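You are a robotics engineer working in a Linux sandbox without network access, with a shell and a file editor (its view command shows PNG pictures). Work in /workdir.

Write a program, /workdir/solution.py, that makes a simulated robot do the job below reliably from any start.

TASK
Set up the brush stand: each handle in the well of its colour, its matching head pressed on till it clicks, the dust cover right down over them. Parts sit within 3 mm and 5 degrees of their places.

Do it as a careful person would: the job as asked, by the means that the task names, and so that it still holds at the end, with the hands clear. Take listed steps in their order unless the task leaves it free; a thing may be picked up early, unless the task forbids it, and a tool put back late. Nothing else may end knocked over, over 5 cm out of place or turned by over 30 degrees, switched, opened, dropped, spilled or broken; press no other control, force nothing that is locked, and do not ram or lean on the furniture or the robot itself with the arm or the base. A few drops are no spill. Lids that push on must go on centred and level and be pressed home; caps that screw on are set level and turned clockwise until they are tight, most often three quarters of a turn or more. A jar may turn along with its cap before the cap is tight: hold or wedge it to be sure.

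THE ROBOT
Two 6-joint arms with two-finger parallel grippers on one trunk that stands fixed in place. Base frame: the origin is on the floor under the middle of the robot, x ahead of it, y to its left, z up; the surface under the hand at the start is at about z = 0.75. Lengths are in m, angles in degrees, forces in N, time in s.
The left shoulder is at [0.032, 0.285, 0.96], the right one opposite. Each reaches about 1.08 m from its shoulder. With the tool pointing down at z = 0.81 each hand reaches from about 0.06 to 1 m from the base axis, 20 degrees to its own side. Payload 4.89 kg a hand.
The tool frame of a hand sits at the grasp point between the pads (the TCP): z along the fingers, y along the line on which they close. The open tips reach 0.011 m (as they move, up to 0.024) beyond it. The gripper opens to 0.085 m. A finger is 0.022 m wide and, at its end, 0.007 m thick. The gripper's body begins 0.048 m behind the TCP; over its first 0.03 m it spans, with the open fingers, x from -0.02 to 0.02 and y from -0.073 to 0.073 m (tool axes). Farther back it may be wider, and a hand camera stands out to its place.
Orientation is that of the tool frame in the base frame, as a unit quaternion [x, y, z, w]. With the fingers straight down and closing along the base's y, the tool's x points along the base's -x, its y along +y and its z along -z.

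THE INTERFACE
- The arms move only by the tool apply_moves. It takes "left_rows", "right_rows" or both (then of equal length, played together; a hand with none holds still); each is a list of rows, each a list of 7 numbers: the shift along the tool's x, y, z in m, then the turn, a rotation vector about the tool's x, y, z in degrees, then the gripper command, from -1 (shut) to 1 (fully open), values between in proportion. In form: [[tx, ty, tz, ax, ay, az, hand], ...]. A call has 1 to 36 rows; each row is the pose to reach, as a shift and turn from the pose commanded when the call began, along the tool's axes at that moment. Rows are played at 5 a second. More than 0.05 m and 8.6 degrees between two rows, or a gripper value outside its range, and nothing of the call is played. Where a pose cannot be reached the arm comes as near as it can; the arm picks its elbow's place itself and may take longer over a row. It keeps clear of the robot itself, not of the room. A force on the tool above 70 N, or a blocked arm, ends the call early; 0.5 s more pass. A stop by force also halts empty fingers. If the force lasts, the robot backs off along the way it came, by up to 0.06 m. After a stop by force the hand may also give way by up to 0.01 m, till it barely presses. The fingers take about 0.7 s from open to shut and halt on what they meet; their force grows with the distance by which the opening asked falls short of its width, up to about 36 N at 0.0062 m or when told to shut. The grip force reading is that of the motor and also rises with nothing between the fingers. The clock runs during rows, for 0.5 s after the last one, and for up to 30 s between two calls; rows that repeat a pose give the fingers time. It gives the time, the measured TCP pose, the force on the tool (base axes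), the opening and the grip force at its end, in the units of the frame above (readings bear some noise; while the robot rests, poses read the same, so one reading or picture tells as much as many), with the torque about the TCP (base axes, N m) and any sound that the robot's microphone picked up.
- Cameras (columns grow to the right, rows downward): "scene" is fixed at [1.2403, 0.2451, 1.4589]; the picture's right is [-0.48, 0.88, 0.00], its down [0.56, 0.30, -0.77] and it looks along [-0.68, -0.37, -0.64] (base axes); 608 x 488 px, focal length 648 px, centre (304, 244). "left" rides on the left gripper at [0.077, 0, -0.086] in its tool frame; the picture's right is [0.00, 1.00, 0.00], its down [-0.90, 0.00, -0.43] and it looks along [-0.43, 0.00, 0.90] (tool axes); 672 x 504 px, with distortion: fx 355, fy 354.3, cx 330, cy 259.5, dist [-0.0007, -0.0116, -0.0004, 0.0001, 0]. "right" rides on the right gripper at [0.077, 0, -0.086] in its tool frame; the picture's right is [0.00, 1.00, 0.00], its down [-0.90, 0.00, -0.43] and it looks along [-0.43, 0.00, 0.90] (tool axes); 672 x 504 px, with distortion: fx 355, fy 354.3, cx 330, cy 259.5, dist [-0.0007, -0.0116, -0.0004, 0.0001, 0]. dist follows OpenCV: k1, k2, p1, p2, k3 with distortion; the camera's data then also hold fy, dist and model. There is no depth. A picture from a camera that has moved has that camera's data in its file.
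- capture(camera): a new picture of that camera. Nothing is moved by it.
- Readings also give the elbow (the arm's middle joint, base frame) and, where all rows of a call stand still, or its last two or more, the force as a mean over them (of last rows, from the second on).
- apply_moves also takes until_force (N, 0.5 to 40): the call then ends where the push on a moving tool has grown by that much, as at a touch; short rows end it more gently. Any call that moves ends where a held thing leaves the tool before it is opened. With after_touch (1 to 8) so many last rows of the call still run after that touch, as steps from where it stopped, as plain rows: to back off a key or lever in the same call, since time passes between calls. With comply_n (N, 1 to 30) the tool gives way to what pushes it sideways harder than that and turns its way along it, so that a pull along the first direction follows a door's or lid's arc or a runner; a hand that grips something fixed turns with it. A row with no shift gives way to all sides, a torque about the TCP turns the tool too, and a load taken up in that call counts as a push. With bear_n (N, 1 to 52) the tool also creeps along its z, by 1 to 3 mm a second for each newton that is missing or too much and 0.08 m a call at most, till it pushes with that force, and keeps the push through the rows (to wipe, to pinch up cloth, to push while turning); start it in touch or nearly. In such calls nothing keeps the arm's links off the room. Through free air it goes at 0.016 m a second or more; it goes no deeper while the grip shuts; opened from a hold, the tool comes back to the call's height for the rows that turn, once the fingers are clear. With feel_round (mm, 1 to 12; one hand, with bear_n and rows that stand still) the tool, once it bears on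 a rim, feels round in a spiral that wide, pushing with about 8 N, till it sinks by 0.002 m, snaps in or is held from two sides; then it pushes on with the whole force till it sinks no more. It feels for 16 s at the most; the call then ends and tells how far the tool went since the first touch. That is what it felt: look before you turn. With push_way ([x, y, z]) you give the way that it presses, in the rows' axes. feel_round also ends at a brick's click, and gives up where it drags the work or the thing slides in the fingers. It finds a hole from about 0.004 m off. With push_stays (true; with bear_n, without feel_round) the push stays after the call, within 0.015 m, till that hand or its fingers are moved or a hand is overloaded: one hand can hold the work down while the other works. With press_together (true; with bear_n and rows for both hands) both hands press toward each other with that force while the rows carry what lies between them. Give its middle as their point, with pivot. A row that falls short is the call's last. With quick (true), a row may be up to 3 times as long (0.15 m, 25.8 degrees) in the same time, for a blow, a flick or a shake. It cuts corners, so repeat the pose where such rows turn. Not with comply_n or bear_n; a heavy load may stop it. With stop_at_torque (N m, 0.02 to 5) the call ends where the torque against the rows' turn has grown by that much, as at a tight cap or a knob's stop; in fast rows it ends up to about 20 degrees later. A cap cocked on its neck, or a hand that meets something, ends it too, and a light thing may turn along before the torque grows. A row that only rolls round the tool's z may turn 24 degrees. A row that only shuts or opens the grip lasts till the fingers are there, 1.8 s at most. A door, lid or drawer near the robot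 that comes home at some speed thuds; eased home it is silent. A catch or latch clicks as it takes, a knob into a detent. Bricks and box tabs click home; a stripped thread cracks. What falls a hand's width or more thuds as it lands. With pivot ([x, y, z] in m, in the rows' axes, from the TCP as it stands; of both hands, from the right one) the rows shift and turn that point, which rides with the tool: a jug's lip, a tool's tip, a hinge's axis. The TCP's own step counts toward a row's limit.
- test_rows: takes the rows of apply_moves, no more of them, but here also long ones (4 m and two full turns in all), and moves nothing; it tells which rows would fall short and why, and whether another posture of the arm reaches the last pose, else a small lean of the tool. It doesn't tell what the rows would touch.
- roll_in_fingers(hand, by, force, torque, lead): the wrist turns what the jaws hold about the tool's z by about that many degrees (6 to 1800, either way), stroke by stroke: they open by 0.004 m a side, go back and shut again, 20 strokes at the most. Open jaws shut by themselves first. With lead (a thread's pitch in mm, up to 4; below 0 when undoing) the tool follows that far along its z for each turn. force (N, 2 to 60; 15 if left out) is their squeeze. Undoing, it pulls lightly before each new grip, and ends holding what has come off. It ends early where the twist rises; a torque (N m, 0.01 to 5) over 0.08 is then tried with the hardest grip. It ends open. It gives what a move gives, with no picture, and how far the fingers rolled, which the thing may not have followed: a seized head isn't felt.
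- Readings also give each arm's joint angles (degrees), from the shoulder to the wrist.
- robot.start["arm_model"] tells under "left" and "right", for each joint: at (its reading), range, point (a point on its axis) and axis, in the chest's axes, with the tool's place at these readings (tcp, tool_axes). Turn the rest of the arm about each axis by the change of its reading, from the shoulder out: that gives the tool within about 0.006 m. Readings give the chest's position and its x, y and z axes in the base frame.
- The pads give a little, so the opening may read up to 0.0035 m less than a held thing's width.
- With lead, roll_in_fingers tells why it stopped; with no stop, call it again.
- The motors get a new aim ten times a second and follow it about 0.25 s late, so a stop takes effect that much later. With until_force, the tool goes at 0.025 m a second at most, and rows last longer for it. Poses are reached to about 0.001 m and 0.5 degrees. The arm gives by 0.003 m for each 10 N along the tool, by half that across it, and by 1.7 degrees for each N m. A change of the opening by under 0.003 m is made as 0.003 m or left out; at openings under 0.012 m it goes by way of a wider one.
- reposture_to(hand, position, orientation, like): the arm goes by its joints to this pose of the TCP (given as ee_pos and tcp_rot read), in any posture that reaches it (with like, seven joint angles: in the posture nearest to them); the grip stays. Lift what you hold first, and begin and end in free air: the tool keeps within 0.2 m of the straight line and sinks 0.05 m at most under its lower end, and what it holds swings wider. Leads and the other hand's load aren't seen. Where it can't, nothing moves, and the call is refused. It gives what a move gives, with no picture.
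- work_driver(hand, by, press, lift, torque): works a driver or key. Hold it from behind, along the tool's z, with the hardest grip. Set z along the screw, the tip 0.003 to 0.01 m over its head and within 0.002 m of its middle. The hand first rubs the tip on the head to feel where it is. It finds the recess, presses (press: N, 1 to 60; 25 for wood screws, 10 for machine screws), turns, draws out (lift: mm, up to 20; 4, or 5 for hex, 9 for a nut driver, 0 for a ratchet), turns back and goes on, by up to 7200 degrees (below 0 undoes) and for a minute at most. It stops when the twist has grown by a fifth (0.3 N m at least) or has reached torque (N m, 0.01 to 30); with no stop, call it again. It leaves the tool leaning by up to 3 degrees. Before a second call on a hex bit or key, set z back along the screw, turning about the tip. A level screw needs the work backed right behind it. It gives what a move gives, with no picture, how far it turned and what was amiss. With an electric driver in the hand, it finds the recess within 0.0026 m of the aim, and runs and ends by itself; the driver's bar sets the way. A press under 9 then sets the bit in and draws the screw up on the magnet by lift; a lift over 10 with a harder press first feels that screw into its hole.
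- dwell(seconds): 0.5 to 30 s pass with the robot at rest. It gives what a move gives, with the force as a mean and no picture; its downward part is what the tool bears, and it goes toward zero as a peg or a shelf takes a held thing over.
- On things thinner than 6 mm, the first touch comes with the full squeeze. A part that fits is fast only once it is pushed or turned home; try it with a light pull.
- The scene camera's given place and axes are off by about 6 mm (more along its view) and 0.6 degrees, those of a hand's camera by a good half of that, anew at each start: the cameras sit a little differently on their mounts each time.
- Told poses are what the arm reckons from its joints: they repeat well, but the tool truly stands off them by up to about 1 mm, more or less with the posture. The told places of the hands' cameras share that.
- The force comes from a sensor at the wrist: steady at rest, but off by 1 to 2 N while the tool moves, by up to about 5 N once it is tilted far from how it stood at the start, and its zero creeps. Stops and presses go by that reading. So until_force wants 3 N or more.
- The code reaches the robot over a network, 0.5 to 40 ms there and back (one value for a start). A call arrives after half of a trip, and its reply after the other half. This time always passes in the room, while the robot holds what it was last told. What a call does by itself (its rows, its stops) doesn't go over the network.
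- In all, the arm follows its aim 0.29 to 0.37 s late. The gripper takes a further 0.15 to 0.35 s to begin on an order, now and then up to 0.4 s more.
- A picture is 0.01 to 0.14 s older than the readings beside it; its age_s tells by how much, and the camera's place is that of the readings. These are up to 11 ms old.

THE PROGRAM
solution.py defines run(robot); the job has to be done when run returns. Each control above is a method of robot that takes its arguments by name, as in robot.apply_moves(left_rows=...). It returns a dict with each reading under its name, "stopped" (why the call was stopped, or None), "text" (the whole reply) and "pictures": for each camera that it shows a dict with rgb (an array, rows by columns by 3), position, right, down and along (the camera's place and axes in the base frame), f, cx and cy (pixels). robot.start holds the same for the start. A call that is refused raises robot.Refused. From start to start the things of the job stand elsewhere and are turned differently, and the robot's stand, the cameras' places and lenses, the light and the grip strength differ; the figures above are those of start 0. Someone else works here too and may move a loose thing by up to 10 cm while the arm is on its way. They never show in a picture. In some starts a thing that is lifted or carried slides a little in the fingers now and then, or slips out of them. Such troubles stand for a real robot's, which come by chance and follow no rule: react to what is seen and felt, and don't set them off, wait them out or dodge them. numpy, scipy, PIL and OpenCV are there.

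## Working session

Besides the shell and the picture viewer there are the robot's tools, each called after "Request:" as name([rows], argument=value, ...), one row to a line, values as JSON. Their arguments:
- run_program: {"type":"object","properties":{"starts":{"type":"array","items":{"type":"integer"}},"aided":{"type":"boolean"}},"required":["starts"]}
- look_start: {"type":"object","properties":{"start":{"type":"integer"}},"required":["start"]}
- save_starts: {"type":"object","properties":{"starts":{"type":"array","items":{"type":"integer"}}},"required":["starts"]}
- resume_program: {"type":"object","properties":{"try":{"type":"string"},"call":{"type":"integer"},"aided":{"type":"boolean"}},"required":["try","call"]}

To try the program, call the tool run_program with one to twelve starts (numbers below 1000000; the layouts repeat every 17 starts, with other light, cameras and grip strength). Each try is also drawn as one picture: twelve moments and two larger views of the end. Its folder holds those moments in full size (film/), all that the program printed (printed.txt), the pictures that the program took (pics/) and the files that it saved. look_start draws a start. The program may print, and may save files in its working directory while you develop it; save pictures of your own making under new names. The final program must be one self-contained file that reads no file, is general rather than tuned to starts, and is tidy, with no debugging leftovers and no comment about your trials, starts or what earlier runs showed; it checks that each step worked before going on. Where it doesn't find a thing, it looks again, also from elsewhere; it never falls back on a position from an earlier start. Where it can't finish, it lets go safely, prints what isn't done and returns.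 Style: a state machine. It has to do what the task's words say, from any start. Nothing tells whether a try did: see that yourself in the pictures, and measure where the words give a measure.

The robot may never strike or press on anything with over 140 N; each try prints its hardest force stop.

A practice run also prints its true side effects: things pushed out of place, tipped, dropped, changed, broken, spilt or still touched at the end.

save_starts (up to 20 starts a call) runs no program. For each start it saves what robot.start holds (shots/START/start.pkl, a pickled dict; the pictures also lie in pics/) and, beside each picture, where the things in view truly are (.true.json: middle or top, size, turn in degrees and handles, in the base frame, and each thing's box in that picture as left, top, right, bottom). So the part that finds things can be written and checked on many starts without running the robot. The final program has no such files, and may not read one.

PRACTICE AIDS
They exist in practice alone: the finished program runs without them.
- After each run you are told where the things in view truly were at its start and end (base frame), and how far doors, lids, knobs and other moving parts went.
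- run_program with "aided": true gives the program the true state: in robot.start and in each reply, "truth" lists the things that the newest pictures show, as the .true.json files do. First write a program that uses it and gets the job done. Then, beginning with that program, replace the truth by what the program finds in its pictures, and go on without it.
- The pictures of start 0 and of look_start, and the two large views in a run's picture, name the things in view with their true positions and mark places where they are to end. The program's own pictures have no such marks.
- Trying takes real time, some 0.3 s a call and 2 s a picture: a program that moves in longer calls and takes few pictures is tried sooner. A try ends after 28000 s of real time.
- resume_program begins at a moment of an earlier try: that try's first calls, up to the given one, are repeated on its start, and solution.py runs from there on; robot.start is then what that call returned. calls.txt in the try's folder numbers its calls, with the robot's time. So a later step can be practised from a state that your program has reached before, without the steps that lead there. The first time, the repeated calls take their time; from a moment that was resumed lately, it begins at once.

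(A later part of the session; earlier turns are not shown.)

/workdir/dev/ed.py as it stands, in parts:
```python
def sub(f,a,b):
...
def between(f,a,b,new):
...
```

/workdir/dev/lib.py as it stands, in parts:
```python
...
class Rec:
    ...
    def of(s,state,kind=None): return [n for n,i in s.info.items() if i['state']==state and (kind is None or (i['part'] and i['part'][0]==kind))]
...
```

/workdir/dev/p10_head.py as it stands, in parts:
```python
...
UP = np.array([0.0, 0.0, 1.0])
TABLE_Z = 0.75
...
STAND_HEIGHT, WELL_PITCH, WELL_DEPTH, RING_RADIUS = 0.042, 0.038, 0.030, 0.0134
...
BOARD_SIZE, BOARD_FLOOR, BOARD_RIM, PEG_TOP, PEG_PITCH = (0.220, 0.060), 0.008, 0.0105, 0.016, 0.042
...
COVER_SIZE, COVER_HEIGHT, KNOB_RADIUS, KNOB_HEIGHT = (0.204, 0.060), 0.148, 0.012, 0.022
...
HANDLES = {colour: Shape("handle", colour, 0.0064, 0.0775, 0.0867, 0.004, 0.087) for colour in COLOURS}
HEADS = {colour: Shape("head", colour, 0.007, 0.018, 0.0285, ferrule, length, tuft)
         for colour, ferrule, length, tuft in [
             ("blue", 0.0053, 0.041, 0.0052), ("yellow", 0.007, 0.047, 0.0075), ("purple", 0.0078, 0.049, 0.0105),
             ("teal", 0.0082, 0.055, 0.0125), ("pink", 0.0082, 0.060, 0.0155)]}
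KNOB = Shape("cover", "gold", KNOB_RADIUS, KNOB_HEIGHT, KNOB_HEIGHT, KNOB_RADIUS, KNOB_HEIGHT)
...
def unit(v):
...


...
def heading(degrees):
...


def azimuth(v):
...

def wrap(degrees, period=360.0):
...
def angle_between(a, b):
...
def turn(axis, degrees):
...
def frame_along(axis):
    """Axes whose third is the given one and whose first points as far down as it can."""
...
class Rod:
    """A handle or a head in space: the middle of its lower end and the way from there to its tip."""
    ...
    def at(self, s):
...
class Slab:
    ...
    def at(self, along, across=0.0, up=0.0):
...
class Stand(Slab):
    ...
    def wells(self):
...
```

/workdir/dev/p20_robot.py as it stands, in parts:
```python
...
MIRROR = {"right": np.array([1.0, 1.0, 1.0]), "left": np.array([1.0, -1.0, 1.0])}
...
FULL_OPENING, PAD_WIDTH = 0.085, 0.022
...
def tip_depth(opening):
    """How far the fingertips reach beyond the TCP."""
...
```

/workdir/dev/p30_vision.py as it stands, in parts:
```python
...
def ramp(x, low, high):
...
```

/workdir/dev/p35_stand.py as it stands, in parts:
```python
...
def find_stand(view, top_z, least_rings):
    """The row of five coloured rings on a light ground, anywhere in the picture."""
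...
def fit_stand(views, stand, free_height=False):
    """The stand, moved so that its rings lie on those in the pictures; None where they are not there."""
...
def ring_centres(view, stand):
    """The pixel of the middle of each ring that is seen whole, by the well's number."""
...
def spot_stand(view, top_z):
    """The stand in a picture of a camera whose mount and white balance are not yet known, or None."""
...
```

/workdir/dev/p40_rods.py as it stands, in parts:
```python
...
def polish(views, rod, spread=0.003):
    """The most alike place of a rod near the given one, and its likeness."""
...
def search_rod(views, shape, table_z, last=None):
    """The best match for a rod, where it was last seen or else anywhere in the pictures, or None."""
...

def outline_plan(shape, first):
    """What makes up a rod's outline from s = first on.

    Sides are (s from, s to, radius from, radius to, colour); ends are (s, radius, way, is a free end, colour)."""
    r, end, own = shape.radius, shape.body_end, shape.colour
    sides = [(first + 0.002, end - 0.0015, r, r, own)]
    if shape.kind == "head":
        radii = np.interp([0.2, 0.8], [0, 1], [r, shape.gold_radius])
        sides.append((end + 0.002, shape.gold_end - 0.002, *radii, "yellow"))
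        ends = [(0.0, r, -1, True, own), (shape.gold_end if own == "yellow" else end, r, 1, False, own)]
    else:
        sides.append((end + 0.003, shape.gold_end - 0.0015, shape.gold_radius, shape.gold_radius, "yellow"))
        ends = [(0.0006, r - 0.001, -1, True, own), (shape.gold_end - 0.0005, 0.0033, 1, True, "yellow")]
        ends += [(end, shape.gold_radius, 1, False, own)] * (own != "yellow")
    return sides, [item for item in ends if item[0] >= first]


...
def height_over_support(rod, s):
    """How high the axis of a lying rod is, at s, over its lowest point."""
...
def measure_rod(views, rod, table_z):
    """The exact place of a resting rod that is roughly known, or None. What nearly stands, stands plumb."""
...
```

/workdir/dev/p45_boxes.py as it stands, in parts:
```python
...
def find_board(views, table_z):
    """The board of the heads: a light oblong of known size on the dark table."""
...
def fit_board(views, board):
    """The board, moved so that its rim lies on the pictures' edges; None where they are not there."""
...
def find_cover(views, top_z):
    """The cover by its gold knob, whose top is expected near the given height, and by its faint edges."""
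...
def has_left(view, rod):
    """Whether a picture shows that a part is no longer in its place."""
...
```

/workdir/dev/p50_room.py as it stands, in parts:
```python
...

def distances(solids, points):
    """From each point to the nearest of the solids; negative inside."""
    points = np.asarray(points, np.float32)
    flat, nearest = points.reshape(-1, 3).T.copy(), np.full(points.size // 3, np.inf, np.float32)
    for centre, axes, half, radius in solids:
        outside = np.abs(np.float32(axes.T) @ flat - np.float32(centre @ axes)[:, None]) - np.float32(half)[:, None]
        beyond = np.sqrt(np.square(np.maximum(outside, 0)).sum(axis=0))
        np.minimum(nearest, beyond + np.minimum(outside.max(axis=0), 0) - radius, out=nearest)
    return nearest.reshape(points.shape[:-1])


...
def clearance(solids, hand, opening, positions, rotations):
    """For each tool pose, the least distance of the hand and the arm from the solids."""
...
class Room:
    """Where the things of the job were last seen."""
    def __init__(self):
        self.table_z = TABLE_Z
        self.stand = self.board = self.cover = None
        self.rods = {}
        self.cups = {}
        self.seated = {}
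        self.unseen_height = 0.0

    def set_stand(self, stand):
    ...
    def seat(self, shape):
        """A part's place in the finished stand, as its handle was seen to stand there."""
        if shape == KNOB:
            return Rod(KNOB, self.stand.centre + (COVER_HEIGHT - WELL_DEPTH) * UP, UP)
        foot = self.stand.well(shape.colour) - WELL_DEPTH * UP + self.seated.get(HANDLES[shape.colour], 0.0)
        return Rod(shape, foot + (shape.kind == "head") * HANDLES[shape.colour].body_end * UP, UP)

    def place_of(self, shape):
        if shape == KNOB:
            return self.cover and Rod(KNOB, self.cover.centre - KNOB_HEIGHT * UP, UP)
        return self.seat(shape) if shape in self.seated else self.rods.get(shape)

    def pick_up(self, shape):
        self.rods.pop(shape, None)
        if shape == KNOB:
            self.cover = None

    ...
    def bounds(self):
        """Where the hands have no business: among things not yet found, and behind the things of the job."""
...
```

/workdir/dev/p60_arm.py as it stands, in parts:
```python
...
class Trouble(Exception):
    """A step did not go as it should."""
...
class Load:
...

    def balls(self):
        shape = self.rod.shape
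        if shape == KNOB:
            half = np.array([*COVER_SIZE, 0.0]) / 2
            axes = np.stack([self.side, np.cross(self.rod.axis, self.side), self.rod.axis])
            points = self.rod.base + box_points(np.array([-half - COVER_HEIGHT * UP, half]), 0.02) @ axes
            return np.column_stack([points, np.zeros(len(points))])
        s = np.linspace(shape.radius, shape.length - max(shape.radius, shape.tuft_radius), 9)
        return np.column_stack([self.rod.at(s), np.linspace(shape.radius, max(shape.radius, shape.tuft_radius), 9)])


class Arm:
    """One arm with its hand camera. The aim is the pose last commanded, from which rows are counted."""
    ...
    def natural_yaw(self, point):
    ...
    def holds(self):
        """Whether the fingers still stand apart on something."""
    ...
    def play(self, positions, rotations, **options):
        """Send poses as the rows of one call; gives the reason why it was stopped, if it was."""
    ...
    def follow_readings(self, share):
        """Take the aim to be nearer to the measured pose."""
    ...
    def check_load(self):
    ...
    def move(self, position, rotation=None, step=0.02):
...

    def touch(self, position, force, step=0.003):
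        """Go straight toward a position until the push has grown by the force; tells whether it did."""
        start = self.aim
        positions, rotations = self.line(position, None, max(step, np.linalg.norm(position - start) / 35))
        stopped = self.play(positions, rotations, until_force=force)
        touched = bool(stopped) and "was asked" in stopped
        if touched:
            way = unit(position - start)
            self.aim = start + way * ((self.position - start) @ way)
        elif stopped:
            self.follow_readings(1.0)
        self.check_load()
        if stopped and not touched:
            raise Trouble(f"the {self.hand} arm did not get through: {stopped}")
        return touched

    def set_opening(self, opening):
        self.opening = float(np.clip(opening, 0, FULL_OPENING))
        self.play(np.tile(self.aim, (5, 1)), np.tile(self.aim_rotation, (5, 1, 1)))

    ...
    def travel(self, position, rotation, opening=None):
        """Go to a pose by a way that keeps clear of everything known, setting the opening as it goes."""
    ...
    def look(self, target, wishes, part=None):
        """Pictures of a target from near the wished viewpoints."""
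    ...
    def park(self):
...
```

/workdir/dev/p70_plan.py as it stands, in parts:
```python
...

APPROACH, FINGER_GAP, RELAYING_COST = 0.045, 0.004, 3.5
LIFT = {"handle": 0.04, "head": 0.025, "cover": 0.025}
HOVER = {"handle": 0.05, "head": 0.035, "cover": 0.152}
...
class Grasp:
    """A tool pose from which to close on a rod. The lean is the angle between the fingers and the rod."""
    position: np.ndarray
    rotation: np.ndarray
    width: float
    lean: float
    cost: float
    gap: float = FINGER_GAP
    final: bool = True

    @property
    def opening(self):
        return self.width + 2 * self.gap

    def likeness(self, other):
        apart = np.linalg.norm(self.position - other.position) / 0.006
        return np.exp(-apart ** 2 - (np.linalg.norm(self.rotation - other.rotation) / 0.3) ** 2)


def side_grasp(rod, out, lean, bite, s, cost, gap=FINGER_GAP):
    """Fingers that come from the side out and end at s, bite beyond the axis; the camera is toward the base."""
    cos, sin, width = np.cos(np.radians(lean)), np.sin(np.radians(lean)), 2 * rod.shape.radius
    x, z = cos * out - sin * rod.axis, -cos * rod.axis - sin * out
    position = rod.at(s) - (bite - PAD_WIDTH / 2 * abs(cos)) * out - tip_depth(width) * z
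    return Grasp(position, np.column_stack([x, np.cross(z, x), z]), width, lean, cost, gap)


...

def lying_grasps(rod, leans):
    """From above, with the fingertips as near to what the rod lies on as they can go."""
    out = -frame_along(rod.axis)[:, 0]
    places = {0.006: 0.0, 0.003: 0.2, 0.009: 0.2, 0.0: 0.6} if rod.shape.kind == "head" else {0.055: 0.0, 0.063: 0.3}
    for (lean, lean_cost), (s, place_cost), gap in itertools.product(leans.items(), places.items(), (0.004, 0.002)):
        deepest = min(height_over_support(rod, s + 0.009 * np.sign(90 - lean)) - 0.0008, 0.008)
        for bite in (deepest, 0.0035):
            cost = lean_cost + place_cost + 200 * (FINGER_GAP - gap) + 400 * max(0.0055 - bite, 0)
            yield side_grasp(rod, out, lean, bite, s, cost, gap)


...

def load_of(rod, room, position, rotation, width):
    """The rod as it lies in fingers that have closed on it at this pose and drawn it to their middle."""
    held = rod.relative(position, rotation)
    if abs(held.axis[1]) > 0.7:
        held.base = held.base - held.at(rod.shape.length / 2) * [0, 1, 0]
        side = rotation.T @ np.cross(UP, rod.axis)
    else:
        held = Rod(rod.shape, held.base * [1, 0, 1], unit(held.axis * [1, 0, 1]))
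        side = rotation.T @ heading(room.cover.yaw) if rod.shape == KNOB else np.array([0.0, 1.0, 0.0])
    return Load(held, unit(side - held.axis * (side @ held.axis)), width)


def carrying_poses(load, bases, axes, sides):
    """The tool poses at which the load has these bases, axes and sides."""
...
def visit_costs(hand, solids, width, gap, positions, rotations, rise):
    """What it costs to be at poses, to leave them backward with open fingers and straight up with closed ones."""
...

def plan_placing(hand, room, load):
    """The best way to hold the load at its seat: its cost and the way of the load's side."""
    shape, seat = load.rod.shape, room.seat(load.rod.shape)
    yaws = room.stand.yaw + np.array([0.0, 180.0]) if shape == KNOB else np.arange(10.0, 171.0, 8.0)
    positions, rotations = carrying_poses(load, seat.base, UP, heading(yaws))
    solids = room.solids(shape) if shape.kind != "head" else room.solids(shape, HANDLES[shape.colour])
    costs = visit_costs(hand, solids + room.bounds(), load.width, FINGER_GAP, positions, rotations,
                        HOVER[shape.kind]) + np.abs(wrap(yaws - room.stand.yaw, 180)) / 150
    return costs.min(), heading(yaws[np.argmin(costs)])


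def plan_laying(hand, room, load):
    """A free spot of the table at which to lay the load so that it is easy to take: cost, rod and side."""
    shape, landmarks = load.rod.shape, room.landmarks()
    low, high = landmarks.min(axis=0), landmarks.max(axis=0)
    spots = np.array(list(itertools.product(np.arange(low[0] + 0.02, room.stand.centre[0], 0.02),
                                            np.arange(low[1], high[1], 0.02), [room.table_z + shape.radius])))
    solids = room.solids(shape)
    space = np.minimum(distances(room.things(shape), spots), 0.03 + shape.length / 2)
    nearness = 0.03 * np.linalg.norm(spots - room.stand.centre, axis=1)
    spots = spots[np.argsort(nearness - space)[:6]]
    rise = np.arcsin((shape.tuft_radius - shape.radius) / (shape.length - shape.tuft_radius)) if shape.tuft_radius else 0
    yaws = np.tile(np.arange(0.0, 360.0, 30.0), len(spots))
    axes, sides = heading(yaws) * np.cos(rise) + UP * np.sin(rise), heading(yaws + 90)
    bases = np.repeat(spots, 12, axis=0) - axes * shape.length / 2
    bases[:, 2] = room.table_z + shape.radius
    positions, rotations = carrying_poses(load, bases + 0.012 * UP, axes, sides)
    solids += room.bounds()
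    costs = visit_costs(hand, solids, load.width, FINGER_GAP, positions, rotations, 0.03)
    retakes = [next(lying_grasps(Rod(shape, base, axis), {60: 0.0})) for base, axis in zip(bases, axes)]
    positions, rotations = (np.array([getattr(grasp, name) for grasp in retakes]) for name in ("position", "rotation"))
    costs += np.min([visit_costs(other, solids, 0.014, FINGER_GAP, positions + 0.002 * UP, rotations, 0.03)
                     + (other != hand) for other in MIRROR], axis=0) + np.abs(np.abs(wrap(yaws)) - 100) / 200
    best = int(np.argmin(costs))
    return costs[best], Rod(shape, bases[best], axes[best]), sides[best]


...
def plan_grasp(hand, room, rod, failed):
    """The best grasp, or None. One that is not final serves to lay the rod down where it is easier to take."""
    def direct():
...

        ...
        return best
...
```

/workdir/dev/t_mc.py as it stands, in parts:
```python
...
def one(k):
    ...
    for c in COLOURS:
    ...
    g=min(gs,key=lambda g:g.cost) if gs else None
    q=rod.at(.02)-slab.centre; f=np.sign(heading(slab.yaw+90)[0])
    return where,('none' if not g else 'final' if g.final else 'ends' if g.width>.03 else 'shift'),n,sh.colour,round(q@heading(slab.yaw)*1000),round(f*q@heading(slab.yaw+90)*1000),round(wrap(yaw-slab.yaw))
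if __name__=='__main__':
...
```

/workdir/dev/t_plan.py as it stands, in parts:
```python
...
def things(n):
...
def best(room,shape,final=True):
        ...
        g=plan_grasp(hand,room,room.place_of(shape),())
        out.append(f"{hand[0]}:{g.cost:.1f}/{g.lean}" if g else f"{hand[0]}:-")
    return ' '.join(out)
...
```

View /workdir/view/a.png

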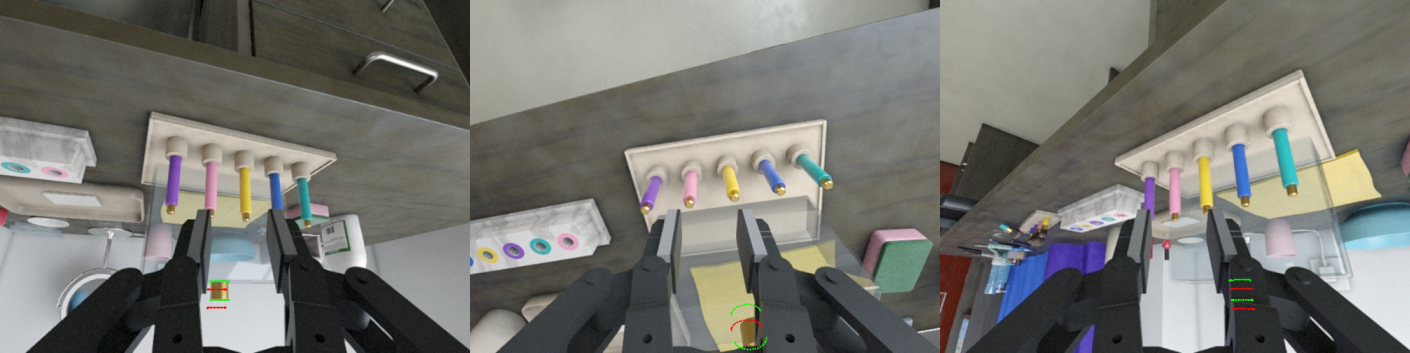

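```bash
cd /workdir/dev; cp -r /workdir/dev /tmp/dev_bak5; python3 - <<'E'
from ed import *
# ---- planner
between('p70_plan.py','def lying_grasps','def load_of','''def lying_grasps(rod, leans, shifting=False):
    """From above, with the fingertips as near to what the rod lies on as they can go."""
    out = -frame_along(rod.axis)[:, 0]
    if rod.shape.kind == "head":
        places = {0.006: 0.0, 0.003: 0.2, 0.009: 0.2, 0.0: 0.6, **{0.014: 0.3, 0.02: 0.5, -0.005: 0.9} * shifting}
    else:
        places = {0.055: 0.0, 0.063: 0.3, **dict.fromkeys((0.005, 0.02, 0.035, 0.045, 0.075) * shifting, 0.3)}
    for (lean, lean_cost), (s, place_cost), gap in itertools.product(leans.items(), places.items(), (0.004, 0.002)):
        deepest = min(height_over_support(rod, s + 0.009 * np.sign(90 - lean)) - 0.0008, 0.008)
        for bite in (deepest, 0.0035):
            cost = lean_cost + place_cost + 200 * (FINGER_GAP - gap) + 400 * max(0.0055 - bite, 0)
            yield side_grasp(rod, out, lean, bite, s, cost, gap)


def end_grasps(rod):
    """A lying head between its two ends, for where something stands close beside it."""
    down, length = frame_along(rod.axis)[:, 0], rod.shape.length
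    depth = min(height_over_support(rod, 0.0) - 0.0015, height_over_support(rod, length) - 0.0015, 0.005)
    asides = (0.0, -0.004, 0.004, -0.007, 0.007, -0.009, 0.009)
    for aside, skew, lean in itertools.product(asides, (0, -7, 7), (0, -20, 20)):
        rotation = turn(down, skew) @ turn(rod.axis, lean) @ np.column_stack([np.cross(rod.axis, down), rod.axis, down])
        corner = PAD_WIDTH / 2 * abs(rotation[:, 0] @ down) + aside * (rotation[:, 0] @ down)
        bite = (depth - corner) / (rotation[:, 2] @ down)
        if bite > 0.002:
            position = rod.at(length / 2) + rotation @ [aside, 0.0, bite - tip_depth(length)]
            yield Grasp(position, rotation, length, 1.0 + 80 * abs(aside) + abs(skew) / 25 + abs(lean) / 50)


def shifting_grasps(rod):
    """Holds that serve only to lay a rod down elsewhere."""
    grasps = list(lying_grasps(rod, {90: 0.0, 75: 0.1, 105: 0.1, 60: 0.3, 120: 0.3}, shifting=True))
    if rod.shape.kind == "head":
        grasps += end_grasps(rod)
    return grasps + [replace(grasp, rotation=grasp.rotation * [-1, -1, 1]) for grasp in grasps]


''')
sub('p70_plan.py',"**{0.014: 0.3, 0.02: 0.5, -0.005: 0.9} * shifting}","**dict.fromkeys((-0.005, 0.014, 0.02) * shifting, 0.7)}")
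sub('p70_plan.py','''    """A tool pose from which to close on a rod. The lean is the angle between the fingers and the rod."""''','''    """A tool pose from which to close on a rod. One that is not final only serves to lay the rod down anew."""''')
sub('p70_plan.py',"    lean: float\n","")
sub('p70_plan.py','''    """Fingers that come from the side out and end at s, bite beyond the axis; the camera is toward the base."""''',
'''    """Fingers that come from the side out, lean degrees off the rod, and end at s, bite beyond its axis."""''')
sub('p70_plan.py',"width, lean, cost, gap)","width, cost, gap)")
between('p70_plan.py','def plan_placing','    spots = np.array(list(itertools.product(np.arange(low[0]','''def plan_standing(hand, room, load, place, yaw):
    """The best way to stand the load in a place that is turned by yaw: its cost, the place and the load's side."""
    shape = load.rod.shape
    yaws = yaw + np.array([0.0, 180.0]) if shape == KNOB else np.arange(10.0, 171.0, 8.0)
    positions, rotations = carrying_poses(load, place.base, UP, heading(yaws))
    solids = room.solids(shape) if shape.kind != "head" else room.solids(shape, HANDLES[shape.colour])
    costs = visit_costs(hand, solids + room.bounds(), load.width, FINGER_GAP, positions, rotations,
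                        HOVER[shape.kind]) + np.abs(wrap(yaws - yaw, 180)) / 150
    return costs.min(), place, heading(yaws[np.argmin(costs)])


def plan_placing(hand, room, load):
    return plan_standing(hand, room, load, room.seat(load.rod.shape), room.stand.yaw)


def plan_laying(hand, room, load):
    """Where to put the load down so that it is easy to take again: cost, place and side."""
    shape, landmarks = load.rod.shape, room.landmarks()
    if shape == KNOB:
        return plan_standing(hand, room, load, knob_of(room.cover_home), room.cover_home.yaw)
    low, high = landmarks.min(axis=0), landmarks.max(axis=0)
''')
sub('p70_plan.py','''    """The best grasp, or None. One that is not final serves to lay the rod down where it is easier to take."""''','''    """The best grasp, or None."""''')
s=open('p70_plan.py').read()+'''

def plan_rolling(hand, room, rod):
    """How to roll a lying rod into the open under the shut fingertips: cost, tool pose and stroke."""
    side, down = frame_along(rod.axis)[:, 1], -UP
    line, solids = rod.at(np.linspace(0, rod.shape.length, 5)), room.solids(rod.shape) + room.bounds()
    best = (np.inf, None, None, None)
    for way, part, facing_way in itertools.product((side, -side), (0.5, 0.25, 0.75), (side, -side)):
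        space = distances(room.things(rod.shape), line + ROLL * way).min() - rod.shape.radius
        rotation = np.column_stack([facing_way, np.cross(down, facing_way), down])
        position = rod.at(part * rod.shape.body_end) - ROLL / 2 * way + (rod.shape.radius + tip_depth(0)) * UP
        ends = position + np.outer([0, 2 * ROLL], way)
        cost = visit_costs(hand, solids, 0.0, 0.0, ends, np.array([rotation, rotation]), 0.03).sum() - 300 * space
        if space > 0.003 and cost < best[0]:
            best = (cost, position, rotation, 2 * ROLL * way)
    return best
'''
open('p70_plan.py','w').write(s)
sub('p70_plan.py',"APPROACH, FINGER_GAP, RELAYING_COST = 0.045, 0.004, 3.5","APPROACH, FINGER_GAP, ROLL, RELAYING_COST = 0.045, 0.004, 0.012, 3.5")
# ---- room
sub('p50_room.py',"        self.stand = self.board = self.cover = None\n","        self.stand = self.board = self.cover = self.cover_home = None\n")
sub('p50_room.py',"            return self.cover and Rod(KNOB, self.cover.centre - KNOB_HEIGHT * UP, UP)","            return self.cover and knob_of(self.cover)")
sub('p50_room.py','''        if shape == KNOB:
            self.cover = None

    def put_down''','''        if shape == KNOB:
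            self.cover_home, self.cover = self.cover_home or self.cover, None

    def put_down''')
sub('p50_room.py','''def distances(solids''','''def knob_of(cover):
    return Rod(KNOB, cover.centre - KNOB_HEIGHT * UP, UP)


def distances(solids''')
# ---- arm
between('p60_arm.py','    def touch(','    def set_opening','''    def touch(self, position, force, step=0.003):
        """Go straight toward a position until the push has grown by the force; tells whether it did."""
        start, way = self.aim, unit(position - self.aim)
        positions, rotations = self.line(position, None, step)
        for rows in np.array_split(np.arange(len(positions)), -(-len(positions) // 36)):
            stopped = self.play(positions[rows], rotations[rows], until_force=force)
            touched = bool(stopped) and "was asked" in stopped
            if touched:
                self.aim = start + way * ((self.position - start) @ way)
            elif stopped:
                self.follow_readings(1.0)
            self.check_load()
            if touched:
                return True
            if stopped:
                raise Trouble(f"the {self.hand} arm did not get through: {stopped}")
        return False

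''')
E
cat > p80_job.py <<'E'


# ---------------------------------------------------------------- the job

STAGES = {"handle": list(HANDLES.values()), "head": list(HEADS.values()), "cover": [KNOB]}
PARTS = [shape for stage in STAGES.values() for shape in stage]
STANDING_HEIGHT = {"handle": 0.10, "head": 0.07, "cover": 0.19}
MOST_STEPS, MOST_SETBACKS, MOST_SETBACKS_WITH_A_PART = 260, 28, 10

# How a part goes in: from how high over its seat, with what play, and how far down it is when it has found the way;
# the doubt in the aim (ahead, aside, at the ends of a turned cover); the force, the step and the number of tries.
Fit = namedtuple("Fit", "entry play sunk doubt force step tries")
FITS = {"handle": Fit(WELL_DEPTH, 0.0010, 0.005, (0.0009, 0.0006, 0.0), 5.0, 0.002, 16),
        "head": Fit(0.0095, 0.0013, 0.0013, (0.0012, 0.0008, 0.0), 6.0, 0.001, 14),
        "cover": Fit(WELL_DEPTH, 0.0011, 0.006, (0.0009, 0.0007, 0.0004), 4.0, 0.002, 22)}


class Search:
    """Where the way into a seat may be: offsets from the aim, whose odds each miss lowers."""

    def __init__(self, fit):
        self.play = fit.play
        self.spots = np.random.default_rng(0).standard_t(3, (2500, 3)) * fit.doubt
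        self.odds = np.ones(len(self.spots))
        self.offset = np.zeros(3)

    def fits(self, offsets):
        ahead, aside, turned = np.moveaxis(np.abs(offsets[..., None, :] - self.spots), -1, 0)
        return 1 - ramp(np.hypot(ahead + turned, aside), 0.6 * self.play, 1.3 * self.play)

    def miss(self, offset):
        self.odds *= 1 - 0.95 * self.fits(offset)
        self.offset = self.spots[np.argmax(self.fits(self.spots[:500]) @ self.odds)]


class Job:
    """The state machine. Each state is a method that does one step, checks it and returns the next state."""

    def __init__(self, robot):
        self.robot = robot
        self.room = Room()
        self.arms = [Arm(robot, hand, self.room) for hand in MIRROR]
        self.arm = self.arms[0]
        self.part = None
        self.views = []
        self.failed_grasps = []
        self.hints = []
        self.inspected_for = "handle"
        self.setbacks = Counter()

    def run(self):
        state = self.overview
        for _ in range(MOST_STEPS):
            try:
                state = state()
            except (Trouble, self.robot.Refused) as trouble:
                print(f"Setback: {trouble}")
                self.setbacks[self.part] += 1
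                state = self.recover
            if state is None:
                return
            if self.setbacks[self.part] > MOST_SETBACKS_WITH_A_PART or self.setbacks.total() > MOST_SETBACKS:
                break
        self.give_up()

    def use(self, arm):
        """Give one arm the room to work in."""
        for other in self.arms:
            if other is not arm:
                other.park()
        self.arm = arm

    def use_arm_near(self, point):
        right, left = self.arms
        self.use(left if point[1] > (0.25 if self.arm is right else -0.05) else right)

    def stage(self):
        """The kind of part whose turn it is."""
        return next((shape.kind for shape in PARTS if shape not in self.room.seated), "done")

    def missing(self):
        return [shape for shape in PARTS if self.room.place_of(shape) is None]

    def notice(self, views, shape):
        """Look for a part in the pictures and note its place; tells whether it was seen."""
        room = self.room
        if shape == KNOB:
            cover = find_cover(views, room.table_z + BOARD_FLOOR + COVER_HEIGHT + KNOB_HEIGHT)
            room.cover = cover or room.cover
            return bool(cover)
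        rod = search_rod(views, shape, room.table_z, room.rods.get(shape))
        if rod is None and shape.kind == "head" == self.stage():
            rod = find_on_spigot(views, room.seat(shape))
        if rod is None:
            return False
        exact = measure_rod(views, rod, room.table_z)
        room.rods[shape] = rod = exact or rod
        if shape.kind == "handle" and rod.upright and abs(rod.base[2] - room.table_z - BOARD_FLOOR) < 0.003:
            room.cups[shape] = rod.base
        return bool(exact)

    def notice_board(self, views):
        room = self.room
        room.board = (room.board and fit_board(views, room.board)) or find_board(views, room.table_z) or room.board

    def look_at_cover(self, top, distance):
        """Look for the cover where its knob's top is thought to be; tells whether it was seen."""
        yaw = self.arm.natural_yaw(top) / 2 + 15 * ((self.setbacks[KNOB] + 1) % 3 - 1)
        self.views = self.arm.look(top - 0.011 * UP, [(yaw + 30, 15, distance), (yaw - 30, 28, distance)], KNOB)
        return self.notice(self.views, KNOB)

    def lose(self, shape, place):
        """Forget where a part was, and look for it near the place first."""
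        self.hints.insert(0, np.array([*place[:2], self.room.table_z + 0.02]))
        self.room.rods.pop(shape, None)
        self.room.seated.pop(shape, None)
        if shape == KNOB:
            self.room.cover = None

    # ------------------------------------------------------------ states: looking

    def overview(self):
        """From high up, find the stand and the cover, which is the tallest thing to keep clear of."""
        room = self.room
        room.unseen_height = STANDING_HEIGHT["cover"]
        for x, arm in itertools.product((0.83, 0.93, 0.72), self.arms):
            self.use(arm)
            views, stand = [], None
            for y in (-0.08, 0.1, -0.25, 0.28):
                views += arm.look(np.array([x, y, TABLE_Z + 0.1]) * MIRROR[arm.hand], [(0, 15, 0.35)])
                if views and not stand and (stand := spot_stand(views[-1], TABLE_Z + STAND_HEIGHT)):
                    room.set_stand(stand)
                    for view in views:
                        view.maps.clear()
                if stand and any(self.notice([view], KNOB) for view in reversed(views)):
                    room.unseen_height = STANDING_HEIGHT["handle"]
                    return self.calibrate
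        raise Trouble("the stand and the cover are not in sight")

    def calibrate(self):
        """Learn how each hand's camera is mounted, from the stand's rings; then measure the cover anew."""
        room = self.room
        for arm in self.arms:
            if arm.calibrated:
                continue
            self.use(arm)
            yaw = arm.natural_yaw(room.stand.centre) / 2
            wishes = [(yaw + 55, 15, 0.19), (yaw, -15, 0.19), (yaw - 50, 15, 0.19), (yaw - 10, 50, 0.19),
                      (yaw + 20, 35, 0.19)]
            seen = [(view, stand) for view in arm.look(room.stand.centre + 0.05 * UP, wishes)
                    if (stand := spot_stand(view, room.stand.centre[2]))]
            sightings = [(view, ring_centres(view, stand)) for view, stand in seen]
            known = any(other.calibrated for other in self.arms)
            stand = None
            if sum(len(centres) >= 3 for _, centres in sightings) >= 3:
                stand = calibrate(arm.camera, sightings, room.stand, 0.0016 if known else 0.2)
            if not stand or any(sighted.colours != stand.colours for _, sighted in seen):
                raise Trouble(f"the {arm.hand} camera's pictures of the stand do not agree")
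            room.set_stand(stand)
            arm.calibrated = True
        self.use_arm_near(room.cover.centre)
        if not self.look_at_cover(room.cover.centre, 0.25):
            self.lose(KNOB, room.cover.centre)
        return self.survey

    def survey(self):
        """Look over the table, spot by spot, until every part is found."""
        room = self.room
        sweep = [(-0.07, 0.27), (-0.09, -0.25), (-0.1, -0.42), (-0.12, 0.0), (-0.07, 0.45), (0.0, -0.2), (0.0, 0.15)]
        for spot in self.hints[:2] + [room.stand.centre + [x, y, -0.02] for x, y in sweep]:
            if not self.missing():
                break
            room.unseen_height = max(STANDING_HEIGHT[shape.kind] for shape in self.missing())
            self.use_arm_near(spot)
            if not room.cover and self.look_at_cover(spot + COVER_HEIGHT * UP, 0.3):
                room.unseen_height = STANDING_HEIGHT["handle"]
            rods = [shape for shape in self.missing() if shape != KNOB]
            if rods:
                yaw = self.arm.natural_yaw(spot) / 2
                views = self.arm.look(spot, [(yaw + 30, 35, 0.28), (yaw, 5, 0.28), (yaw - 30, 35, 0.28)])
                for shape in rods:
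                    self.notice(views, shape)
                if not room.board:
                    self.notice_board(views)
        if self.missing():
            self.setbacks[self.part] += 2
            raise Trouble("not in sight: " + ", ".join(map(str, self.missing())))
        room.unseen_height, self.hints = 0.0, []
        return self.choose

    def choose(self):
        """Pick the next part and the arm for it. Each stage begins with an inspection of what is done."""
        room = self.room
        for shape in STAGES.get(self.stage(), []):
            if shape not in room.seated and room.is_home(shape):
                room.set_seated(shape)
        if self.inspected_for != self.stage():
            return self.inspect
        if self.stage() == "done":
            return self.finish
        waiting = [shape for shape in STAGES[self.stage()] if shape not in room.seated]
        if self.stage() == "handle":
            waiting.sort(key=lambda shape: np.linalg.norm(room.rods[shape].base - room.stand.centre))
        best = (np.inf, waiting[self.setbacks.total() % len(waiting)], None)
        for (order, shape), arm in itertools.product(enumerate(waiting), self.arms):
            cost = 0.6 * order + 0.6 * self.setbacks[shape] + 0.4 * (arm is not self.arm)
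            if cost < best[0] and (grasp := plan_grasp(arm.hand, room, room.place_of(shape), self.failed_grasps)):
                best = min(best, (cost + grasp.cost, shape, arm), key=lambda option: option[0])
        _, self.part, arm = best
        rod = room.place_of(self.part)
        self.use(arm or min(self.arms, key=lambda arm: plan_rolling(arm.hand, room, rod)[0]))
        return self.locate

    def locate(self):
        """Look closely at the part and at what lies around it."""
        room, arm, shape = self.room, self.arm, self.part
        rod = room.place_of(shape)
        if shape == KNOB:
            seen = self.look_at_cover(room.cover.centre, 0.23)
        else:
            target = rod.at(shape.body_end * (0.75 if shape.kind == "handle" else 0.5))
            yaw = arm.natural_yaw(target) / 2 + 15 * ((self.setbacks[shape] + 1) % 3 - 1)
            wishes = ([(yaw + 35, 40, 0.19), (yaw - 35, 40, 0.19)] if rod.upright else
                      [(yaw + 50, 20, 0.17), (yaw, -10, 0.17), (yaw - 50, 20, 0.17)])
            self.views = arm.look(target, wishes, shape)
            seen = self.notice(self.views, shape)
        if not seen:
            self.lose(shape, rod.base)
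            raise Trouble(f"the {shape} is not where it was seen")
        for other, neighbour in list(room.rods.items()):
            if other != shape and np.linalg.norm(neighbour.base - rod.base) < 0.1:
                self.notice(self.views, other)
        if not rod.upright:
            self.notice_board(self.views)
        if np.linalg.norm(room.place_of(shape).base - rod.base) > 0.03 or room.is_home(shape):
            return self.choose
        return self.take

    def inspect(self):
        """Check that the stand, and every part that was put in place, stands there."""
        room, arm = self.room, self.arm
        if KNOB in room.seated:
            del room.seated[KNOB]
            if not self.look_at_cover(room.cover.centre, 0.23):
                self.lose(KNOB, room.stand.centre)
                raise Trouble("the cover is not on the stand")
            room.set_stand(fit_stand(self.views, room.stand) or room.stand)
            if not room.is_home(KNOB):
                raise Trouble("the cover is not right down")
            room.set_seated(KNOB)
        else:
            yaw = arm.natural_yaw(room.stand.centre) / 2
            wishes = [(yaw + 30, 40, 0.21), (yaw, 28, 0.23), (yaw - 30, 40, 0.21)]
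            views = arm.look(room.stand.centre + 0.035 * UP, wishes)
            stand = fit_stand(views, room.stand)
            if not stand:
                return self.refind_stand
            room.set_stand(stand)
            for shape in [shape for shape in room.seated if shape.kind == "head" or HEADS[shape.colour] not in room.seated]:
                seat = room.seat(shape)
                rod = measure_rod(views, seat, room.table_z)
                error = rod.at(shape.body_end) - seat.at(shape.body_end) if rod else None
                if rod is None or np.linalg.norm(error) > 0.003:
                    self.lose(shape, seat.base)
                    raise Trouble(f"the {shape} is not in its place")
                if shape.kind == "handle":
                    room.seated[shape] = room.seated[shape] + 0.5 * error * [1, 1, 0]
        self.inspected_for = self.stage()
        return self.choose

    def refind_stand(self):
        """The stand has been moved: find it again."""
        room, arm = self.room, self.arm
        yaw = arm.natural_yaw(room.stand.centre) / 2
        for wishes in ([(yaw, -10, 0.3), (yaw + 30, 5, 0.3)], [(yaw - 30, 15, 0.35), (yaw, 28, 0.35)]):
            views = arm.look(room.stand.centre, wishes)
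            for view in views:
                stand = find_stand(view, room.stand.centre[2], 4)
                if stand and stand.colours == room.stand.colours and (stand := fit_stand(views, stand)):
                    room.set_stand(stand)
                    return self.carry if arm.load else self.choose
        raise Trouble("the stand is not in sight")

    # ------------------------------------------------------------ states: handling

    def take(self):
        """Close the fingers on the part and lift it."""
        room, arm, shape = self.room, self.arm, self.part
        rod = room.place_of(shape)
        grasp = plan_grasp(arm.hand, room, rod, self.failed_grasps)
        if grasp is None:
            return self.roll_out
        self.failed_grasps.append(grasp)
        back = -APPROACH * grasp.rotation[:, 2]
        arm.travel(grasp.position + back, grasp.rotation, grasp.opening)
        view = arm.view()
        if has_left(view, rod):
            raise Trouble(f"the {shape} has been moved")
        self.notice(self.views + [view], shape)
        s = (grasp.position - rod.base) @ rod.axis - 0.01
        shift, rod = room.place_of(shape).at(s) - rod.at(s), room.place_of(shape)
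        if np.linalg.norm(shift) > 0.004:
            raise Trouble(f"the {shape} is not where it seemed to be")
        if arm.touch(grasp.position + shift, 5.0, 0.005):
            if np.linalg.norm(arm.position - grasp.position - shift) > 0.003:
                raise Trouble(f"the fingers met something on their way to the {shape}")
            arm.move(arm.aim + 0.0007 * UP)
        arm.set_opening(0.0)
        if not -0.0045 < arm.width - grasp.width < 0.0035:
            raise Trouble(f"the fingers closed to {arm.width * 1000:.1f} mm, which is not the {shape}")
        arm.load = load_of(rod, room, arm.position, arm.rotation, arm.width)
        room.pick_up(shape)
        self.failed_grasps.pop()
        self.views = [arm.view()]
        arm.move(arm.aim + LIFT[shape.kind] * UP, step=0.008)
        return self.carry if grasp.final else self.lay_down

    def roll_out(self):
        """Roll a part that the fingers do not fit around away from what it lies against."""
        arm, rod = self.arm, self.room.place_of(self.part)
        cost, position, rotation, stroke = plan_rolling(arm.hand, self.room, rod)
        if rod.upright or not np.isfinite(cost):
            raise Trouble(f"the {arm.hand} hand has no way to take the {self.part}")
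        self.setbacks[self.part] += 1
        arm.travel(position + 0.02 * UP, rotation, 0.0)
        if not arm.touch(position - 0.003 * UP, 4.0, 0.001):
            raise Trouble(f"the fingertips did not meet the {self.part}")
        arm.move(arm.aim - 0.0015 * UP)
        arm.move(arm.aim + stroke, step=0.002)
        arm.move(arm.aim + 0.004 * UP, step=0.001)
        arm.move(arm.aim + 0.03 * UP)
        rod.base = rod.base + stroke / 2
        return self.locate

    def carry(self):
        """Bring the part over its seat, and see that the stand is still there."""
        room, arm, shape = self.room, self.arm, self.part
        cost, seat, side = plan_placing(arm.hand, room, arm.load)
        if not np.isfinite(cost):
            return self.lay_down
        arm.travel(*carrying_poses(arm.load, seat.base + HOVER[shape.kind] * UP, UP, side))
        view = arm.view()
        stand = fit_stand([view], room.stand)
        if not stand:
            return self.refind_stand if shape != KNOB else self.put_in
        moved = np.linalg.norm(stand.wells() - room.stand.wells(), axis=1).max()
        if shape.kind == "handle" or moved > 0.002:
            room.set_stand(stand)
        return self.carry if moved > 0.004 else self.put_in

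    def put_in(self):
        """Lower the part, feeling for the way in, and press it home."""
        room, arm, shape = self.room, self.arm, self.part
        load, fit, seat = arm.load, FITS[shape.kind], room.seat(shape)
        yaw = azimuth(arm.aim_rotation @ load.side)
        yaw += wrap(room.stand.yaw - yaw, 180) * (shape == KNOB)
        ways, half_length = heading(yaw + np.array([-90.0, 0.0])), COVER_SIZE[0] / 2
        search = Search(fit)
        for _ in range(fit.tries):
            side = heading(yaw + np.degrees(search.offset[2] / half_length))
            position, rotation = carrying_poses(load, seat.base + search.offset[:2] @ ways, UP, side)
            arm.move(np.array([*position[:2], arm.aim[2]]), rotation)
            if not arm.touch(position - 0.006 * UP, fit.force, fit.step):
                raise Trouble(f"the {shape} finds no seat")
            over_rim = (arm.position - position)[2] - fit.entry
            if over_rim < -fit.sunk and self.press_home(position):
                room.set_seated(shape)
                return self.let_go
            if over_rim > 0.014:
                raise Trouble(f"the {shape} meets something over its seat")
            if over_rim > 0.0018:
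                load.slide_down(over_rim)
                search = Search(fit)
            else:
                turned = np.radians(wrap(azimuth(arm.rotation @ load.side) - yaw)) * half_length * (shape == KNOB)
                search.miss(np.array([*ways @ (arm.position + arm.rotation @ load.foot() - seat.base), turned]))
            arm.move(np.array([*arm.aim[:2], position[2] + fit.entry + max(over_rim, 0) + 0.006]))
        raise Trouble(f"the {shape} does not go in")

    def press_home(self, aim):
        """Push a part that has found its way in; tells whether it is home."""
        arm = self.arm
        if self.part.kind == "head":
            for force in (22.0, 32.0):
                if "snap" not in arm.text:
                    arm.touch(aim - 0.02 * UP, force, 0.001)
            return "snap" in arm.text
        if (arm.position - aim)[2] > 0.003:
            arm.touch(aim - 0.006 * UP, 10.0, 0.002)
        return self.part.kind == "handle" or (arm.position - aim)[2] < 0.015

    def lay_down(self):
        """Put the part down where it is easy to take again."""
        arm = self.arm
        self.setbacks[self.part] += 1
        cost, place, side = plan_laying(arm.hand, self.room, arm.load)
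        if not np.isfinite(cost):
            raise Trouble(f"no free spot for the {self.part}")
        position, rotation = carrying_poses(arm.load, place.base, place.axis, side)
        arm.travel(position + 0.025 * UP, rotation)
        if arm.touch(position - 0.006 * UP, 4.0, 0.002):
            arm.move(arm.aim + 0.0005 * UP)
        return self.let_go

    def let_go(self):
        """Open the fingers and draw them back."""
        arm = self.arm
        self.room.put_down(arm.load, arm.position, arm.rotation)
        width, arm.load = arm.load.width, None
        arm.set_opening(width + 2 * FINGER_GAP + 0.001)
        arm.move(arm.aim - APPROACH * arm.aim_rotation[:, 2], step=0.01)
        return self.choose

    # ------------------------------------------------------------ states: trouble and the end

    def recover(self):
        """Get the hand into a known state, then go on with whatever is next."""
        arm = self.arm
        if arm.load:
            self.inspected_for = None
            if arm.holds():
                arm.move(arm.aim + 0.02 * UP)
                return self.lay_down
            self.lose(self.part, arm.position)
            arm.load = None
        if arm.opening == 0:
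            arm.set_opening(arm.width + 2 * FINGER_GAP)
        if arm.clearance(arm.aim[None], arm.aim_rotation[None], self.room.solids())[0] < 0.015:
            arm.move(arm.aim - 0.03 * arm.aim_rotation[:, 2], step=0.01)
        if not all(other.calibrated for other in self.arms):
            return self.overview
        return self.survey

    def give_up(self):
        """Put down what is held, clear the hands and say what is left."""
        try:
            if self.arm.load and self.arm.holds():
                self.lay_down()
                self.let_go()
            for arm in self.arms:
                arm.park()
        except (Trouble, self.robot.Refused) as trouble:
            print(f"Could not clear the hands: {trouble}")
        left = [str(shape) for shape in PARTS if shape not in self.room.seated]
        print("Not in place: " + ", ".join(left) if left else "All is in place, but not checked.")

    def finish(self):
        for arm in self.arms:
            arm.park()
        print("The brush stand is set up.")


def run(robot):
    Job(robot).run()
E
python3 - <<'E'
from ed import *
sub('p60_arm.py','''    def balls(self):
        shape = self.rod.shape
        if shape == KNOB:''','''    def foot(self):
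        """The middle of the end that goes first into the seat."""
        return self.rod.at(-COVER_HEIGHT * (self.rod.shape == KNOB))

    def slide_down(self, distance):
        self.rod.base = self.rod.at(-distance)

    def balls(self):
        shape = self.rod.shape
        if shape == KNOB:''')
sub('p50_room.py','''    def pick_up(self''','''    def is_home(self, shape):
        """Whether a part was last seen in its seat."""
        rod, seat = self.place_of(shape), self.seat(shape)
        error = rod.at(shape.body_end) - seat.at(shape.body_end)
        if shape == KNOB:
            return np.linalg.norm(error) < 0.005 and abs(wrap(self.cover.yaw - self.stand.yaw, 180)) < 5
        return np.linalg.norm(error) < 0.003 and abs(error[2]) < 0.0022 and angle_between(rod.axis, UP) < 5

    def set_seated(self, shape):
        self.rods.pop(shape, None)
        self.seated[shape] = np.zeros(3)

    def pick_up(self''')
sub('p40_rods.py','''def outline_plan(''','''def find_on_spigot(views, seat):
    """A head that sits on its own handle, loosely or pressed home, or None."""
    rod, score = polish(views, Rod(seat.shape, seat.at(0.005), UP))
    error = rod.base - seat.base
    return rod if score > 0.55 and -0.003 < error[2] < 0.012 and np.hypot(*error[:2]) < 0.005 else None


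def outline_plan(''')
E
sed -i 's/{g.cost:.1f}\/{g.lean}/{g.cost:.1f}/' t_plan.py
python3 - <<'E'
s=open('/workdir/dev/t_mc.py').read()
s=s.replace("return where,('none' if not g","return where,(('roll' if min(plan_rolling(h,room,rod)[0] for h in MIRROR)<np.inf else 'none') if not g").replace("Pool(4)","Pool(2)")
open('/workdir/dev/t_mc.py','w').write(s)
E
python3 build.py; time OMP_NUM_THREADS=1 OPENBLAS_NUM_THREADS=1 timeout 550 python3 t_mc.py 150
```

```text
2084 lines
[(('board', 'ends'), 16), (('board', 'final'), 25), (('board', 'none'), 1), (('board', 'roll'), 1), (('board', 'shift'), 7), (('on', 'ends'), 1), (('on', 'final'), 41), (('on', 'none'), 3), (('on', 'shift'), 5), (('stand', 'ends'), 8), (('stand', 'final'), 7), (('stand', 'none'), 28), (('stand', 'shift'), 7)]
('stand', 'none', 2, 'pink', 3, 55, -172)
('stand', 'none', 5, 'teal', 128, 55, -112)
('stand', 'none', 11, 'blue', -96, 45, -170)
('stand', 'none', 14, 'blue', 128, 35, 170)
('stand', 'none', 0, 'teal', -147, 9, -11)
('stand', 'none', 12, 'pink', -116, 43, 60)
('stand', 'none', 4, 'yellow', -68, 44, 177)
('stand', 'none', 7, 'teal', -136, 55, -45)
('stand', 'none', 10, 'teal', 128, 30, -30)
('on', 'none', 12, 'purple', -16, 6, -110)
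('stand', 'none', 5, 'yellow', -10, 45, 10)
('stand', 'none', 8, 'teal', -108, 46, 8)
('board', 'none', 12, 'purple', 17, 42, 166)
('stand', 'none', 14, 'blue', 120, 37, -24)
('stand', 'none', 6, 'blue', 25, 45, 176)
('stand', 'none', 9, 'blue', -129, 4, 3)
('on', 'none', 11, 'blue', 55, -11, 7)
('stand', 'none', 15, 'teal', -91, 53, -11)
('stand', 'none', 1, 'pink', -57, 52, -180)
('stand', 'none', 4, 'pink', 130, -8, 10)
('stand', 'none', 10, 'purple', -40, -52, -144)
('stand', 'none', 16, 'yellow', -39, 47, 14)
('stand', 'none', 5, 'blue', -140, -18, 45)
('stand', 'none', 8, 'purple', 137, -6, -180)
('stand', 'none', 0, 'purple', -137, -38, -1)
('stand', 'none', 9, 'teal', 145, 58, -170)
('stand', 'none', 12, 'purple', -78, 45, 10)
('stand', 'none', 15, 'teal', 98, 59, 86)
('stand', 'none', 4, 'teal', -143, -8, -5)
('stand', 'none', 7, 'pink', -11, -49, -24)
('on', 'none', 9, 'purple', 13, 1, -96)
('stand', 'none', 10, 'pink', 40, 46, 172)
real	0m37.452s
user	1m7.761s
sys	0m2.949s
```

```bash
cd /workdir/dev; python3 - <<'E'
s=open('/workdir/dev/t_mc.py').read()
s=s.replace("    q=rod.at(.02)-slab.centre;","""    diag=[]
    if not g:
        G=shifting_grasps(rod)
        for name,sol in [('all',room.solids(sh)+room.bounds()),('nobound',room.solids(sh)),('table',room.solids(sh)[:2])]:
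            cnt=0
            for h in MIRROR:
                for w,gap in {(x.width,x.gap) for x in G}:
                    A=[x for x in G if (x.width,x.gap)==(w,gap)]
                    cnt+=np.isfinite(visit_costs(h,sol,w,gap,np.array([x.position for x in A]),np.array([x.rotation for x in A]),.025)).sum()
            diag.append(int(cnt))
        diag.append(rod.base[:2].round(2).tolist())
    q=rod.at(.02)-slab.centre;""").replace("round(wrap(yaw-slab.yaw))","round(wrap(yaw-slab.yaw)),*diag")
open('/workdir/dev/t_mc.py','w').write(s)
E
OMP_NUM_THREADS=1 OPENBLAS_NUM_THREADS=1 timeout 550 python3 t_mc.py 150 | tr -d "'" | sed 's/none, //'
```

```text
[((board, ends), 16), ((board, final), 25), ((board, none), 1), ((board, roll), 1), ((board, shift), 7), ((on, ends), 1), ((on, final), 41), ((on, none), 3), ((on, shift), 5), ((stand, ends), 8), ((stand, final), 7), ((stand, none), 28), ((stand, shift), 7)]
(stand, 2, pink, 3, 55, -172, 0, 3, 134, [0.95, -0.18])
(stand, 5, teal, 128, 55, -112, 46, 128, 216, [0.89, -0.25])
(stand, 11, blue, -96, 45, -170, 0, 0, 58, [0.93, -0.08])
(stand, 14, blue, 128, 35, 170, 0, 0, 108, [0.98, -0.12])
(stand, 0, teal, -147, 9, -11, 0, 0, 370, [0.86, 0.04])
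(stand, 12, pink, -116, 43, 60, 0, 3, 216, [0.92, 0.1])
(stand, 4, yellow, -68, 44, 177, 0, 11, 521, [0.79, 0.12])
(stand, 7, teal, -136, 55, -45, 22, 62, 148, [0.9, -0.06])
(stand, 10, teal, 128, 30, -30, 0, 31, 438, [0.84, -0.11])
(on, 12, purple, -16, 6, -110, 0, 0, 246, [0.89, -0.25])
(stand, 5, yellow, -10, 45, 10, 0, 5, 448, [0.84, -0.09])
(stand, 8, teal, -108, 46, 8, 0, 4, 503, [0.79, 0.11])
(board, 12, purple, 17, 42, 166, 10, 10, 292, [0.91, -0.3])
(stand, 14, blue, 120, 37, -24, 0, 0, 92, [0.94, -0.09])
(stand, 6, blue, 25, 45, 176, 0, 0, 70, [0.94, -0.02])
(stand, 9, blue, -129, 4, 3, 0, 2, 316, [0.86, -0.22])
(on, 11, blue, 55, -11, 7, 0, 0, 346, [0.81, -0.34])
(stand, 15, teal, -91, 53, -11, 0, 0, 89, [0.94, -0.03])
(stand, 1, pink, -57, 52, -180, 0, 0, 9, [0.95, -0.14])
(stand, 4, pink, 130, -8, 10, 0, 68, 610, [0.75, -0.04])
(stand, 10, purple, -40, -52, -144, 0, 0, 604, [0.69, -0.07])
(stand, 16, yellow, -39, 47, 14, 0, 0, 16, [0.95, -0.15])
(stand, 5, blue, -140, -18, 45, 0, 0, 616, [0.75, 0.03])
(stand, 8, purple, 137, -6, -180, 0, 176, 424, [0.77, -0.18])
(stand, 0, purple, -137, -38, -1, 18, 18, 473, [0.81, 0.03])
(stand, 9, teal, 145, 58, -170, 0, 0, 130, [0.93, 0.09])
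(stand, 12, purple, -78, 45, 10, 0, 0, 130, [0.93, 0.08])
(stand, 15, teal, 98, 59, 86, 0, 8, 150, [0.92, -0.24])
(stand, 4, teal, -143, -8, -5, 6, 12, 424, [0.73, 0.23])
(stand, 7, pink, -11, -49, -24, 0, 0, 354, [0.79, -0.18])
(on, 9, purple, 13, 1, -96, 0, 10, 210, [0.82, -0.34])
(stand, 10, pink, 40, 46, 172, 0, 12, 446, [0.81, -0.07])
```

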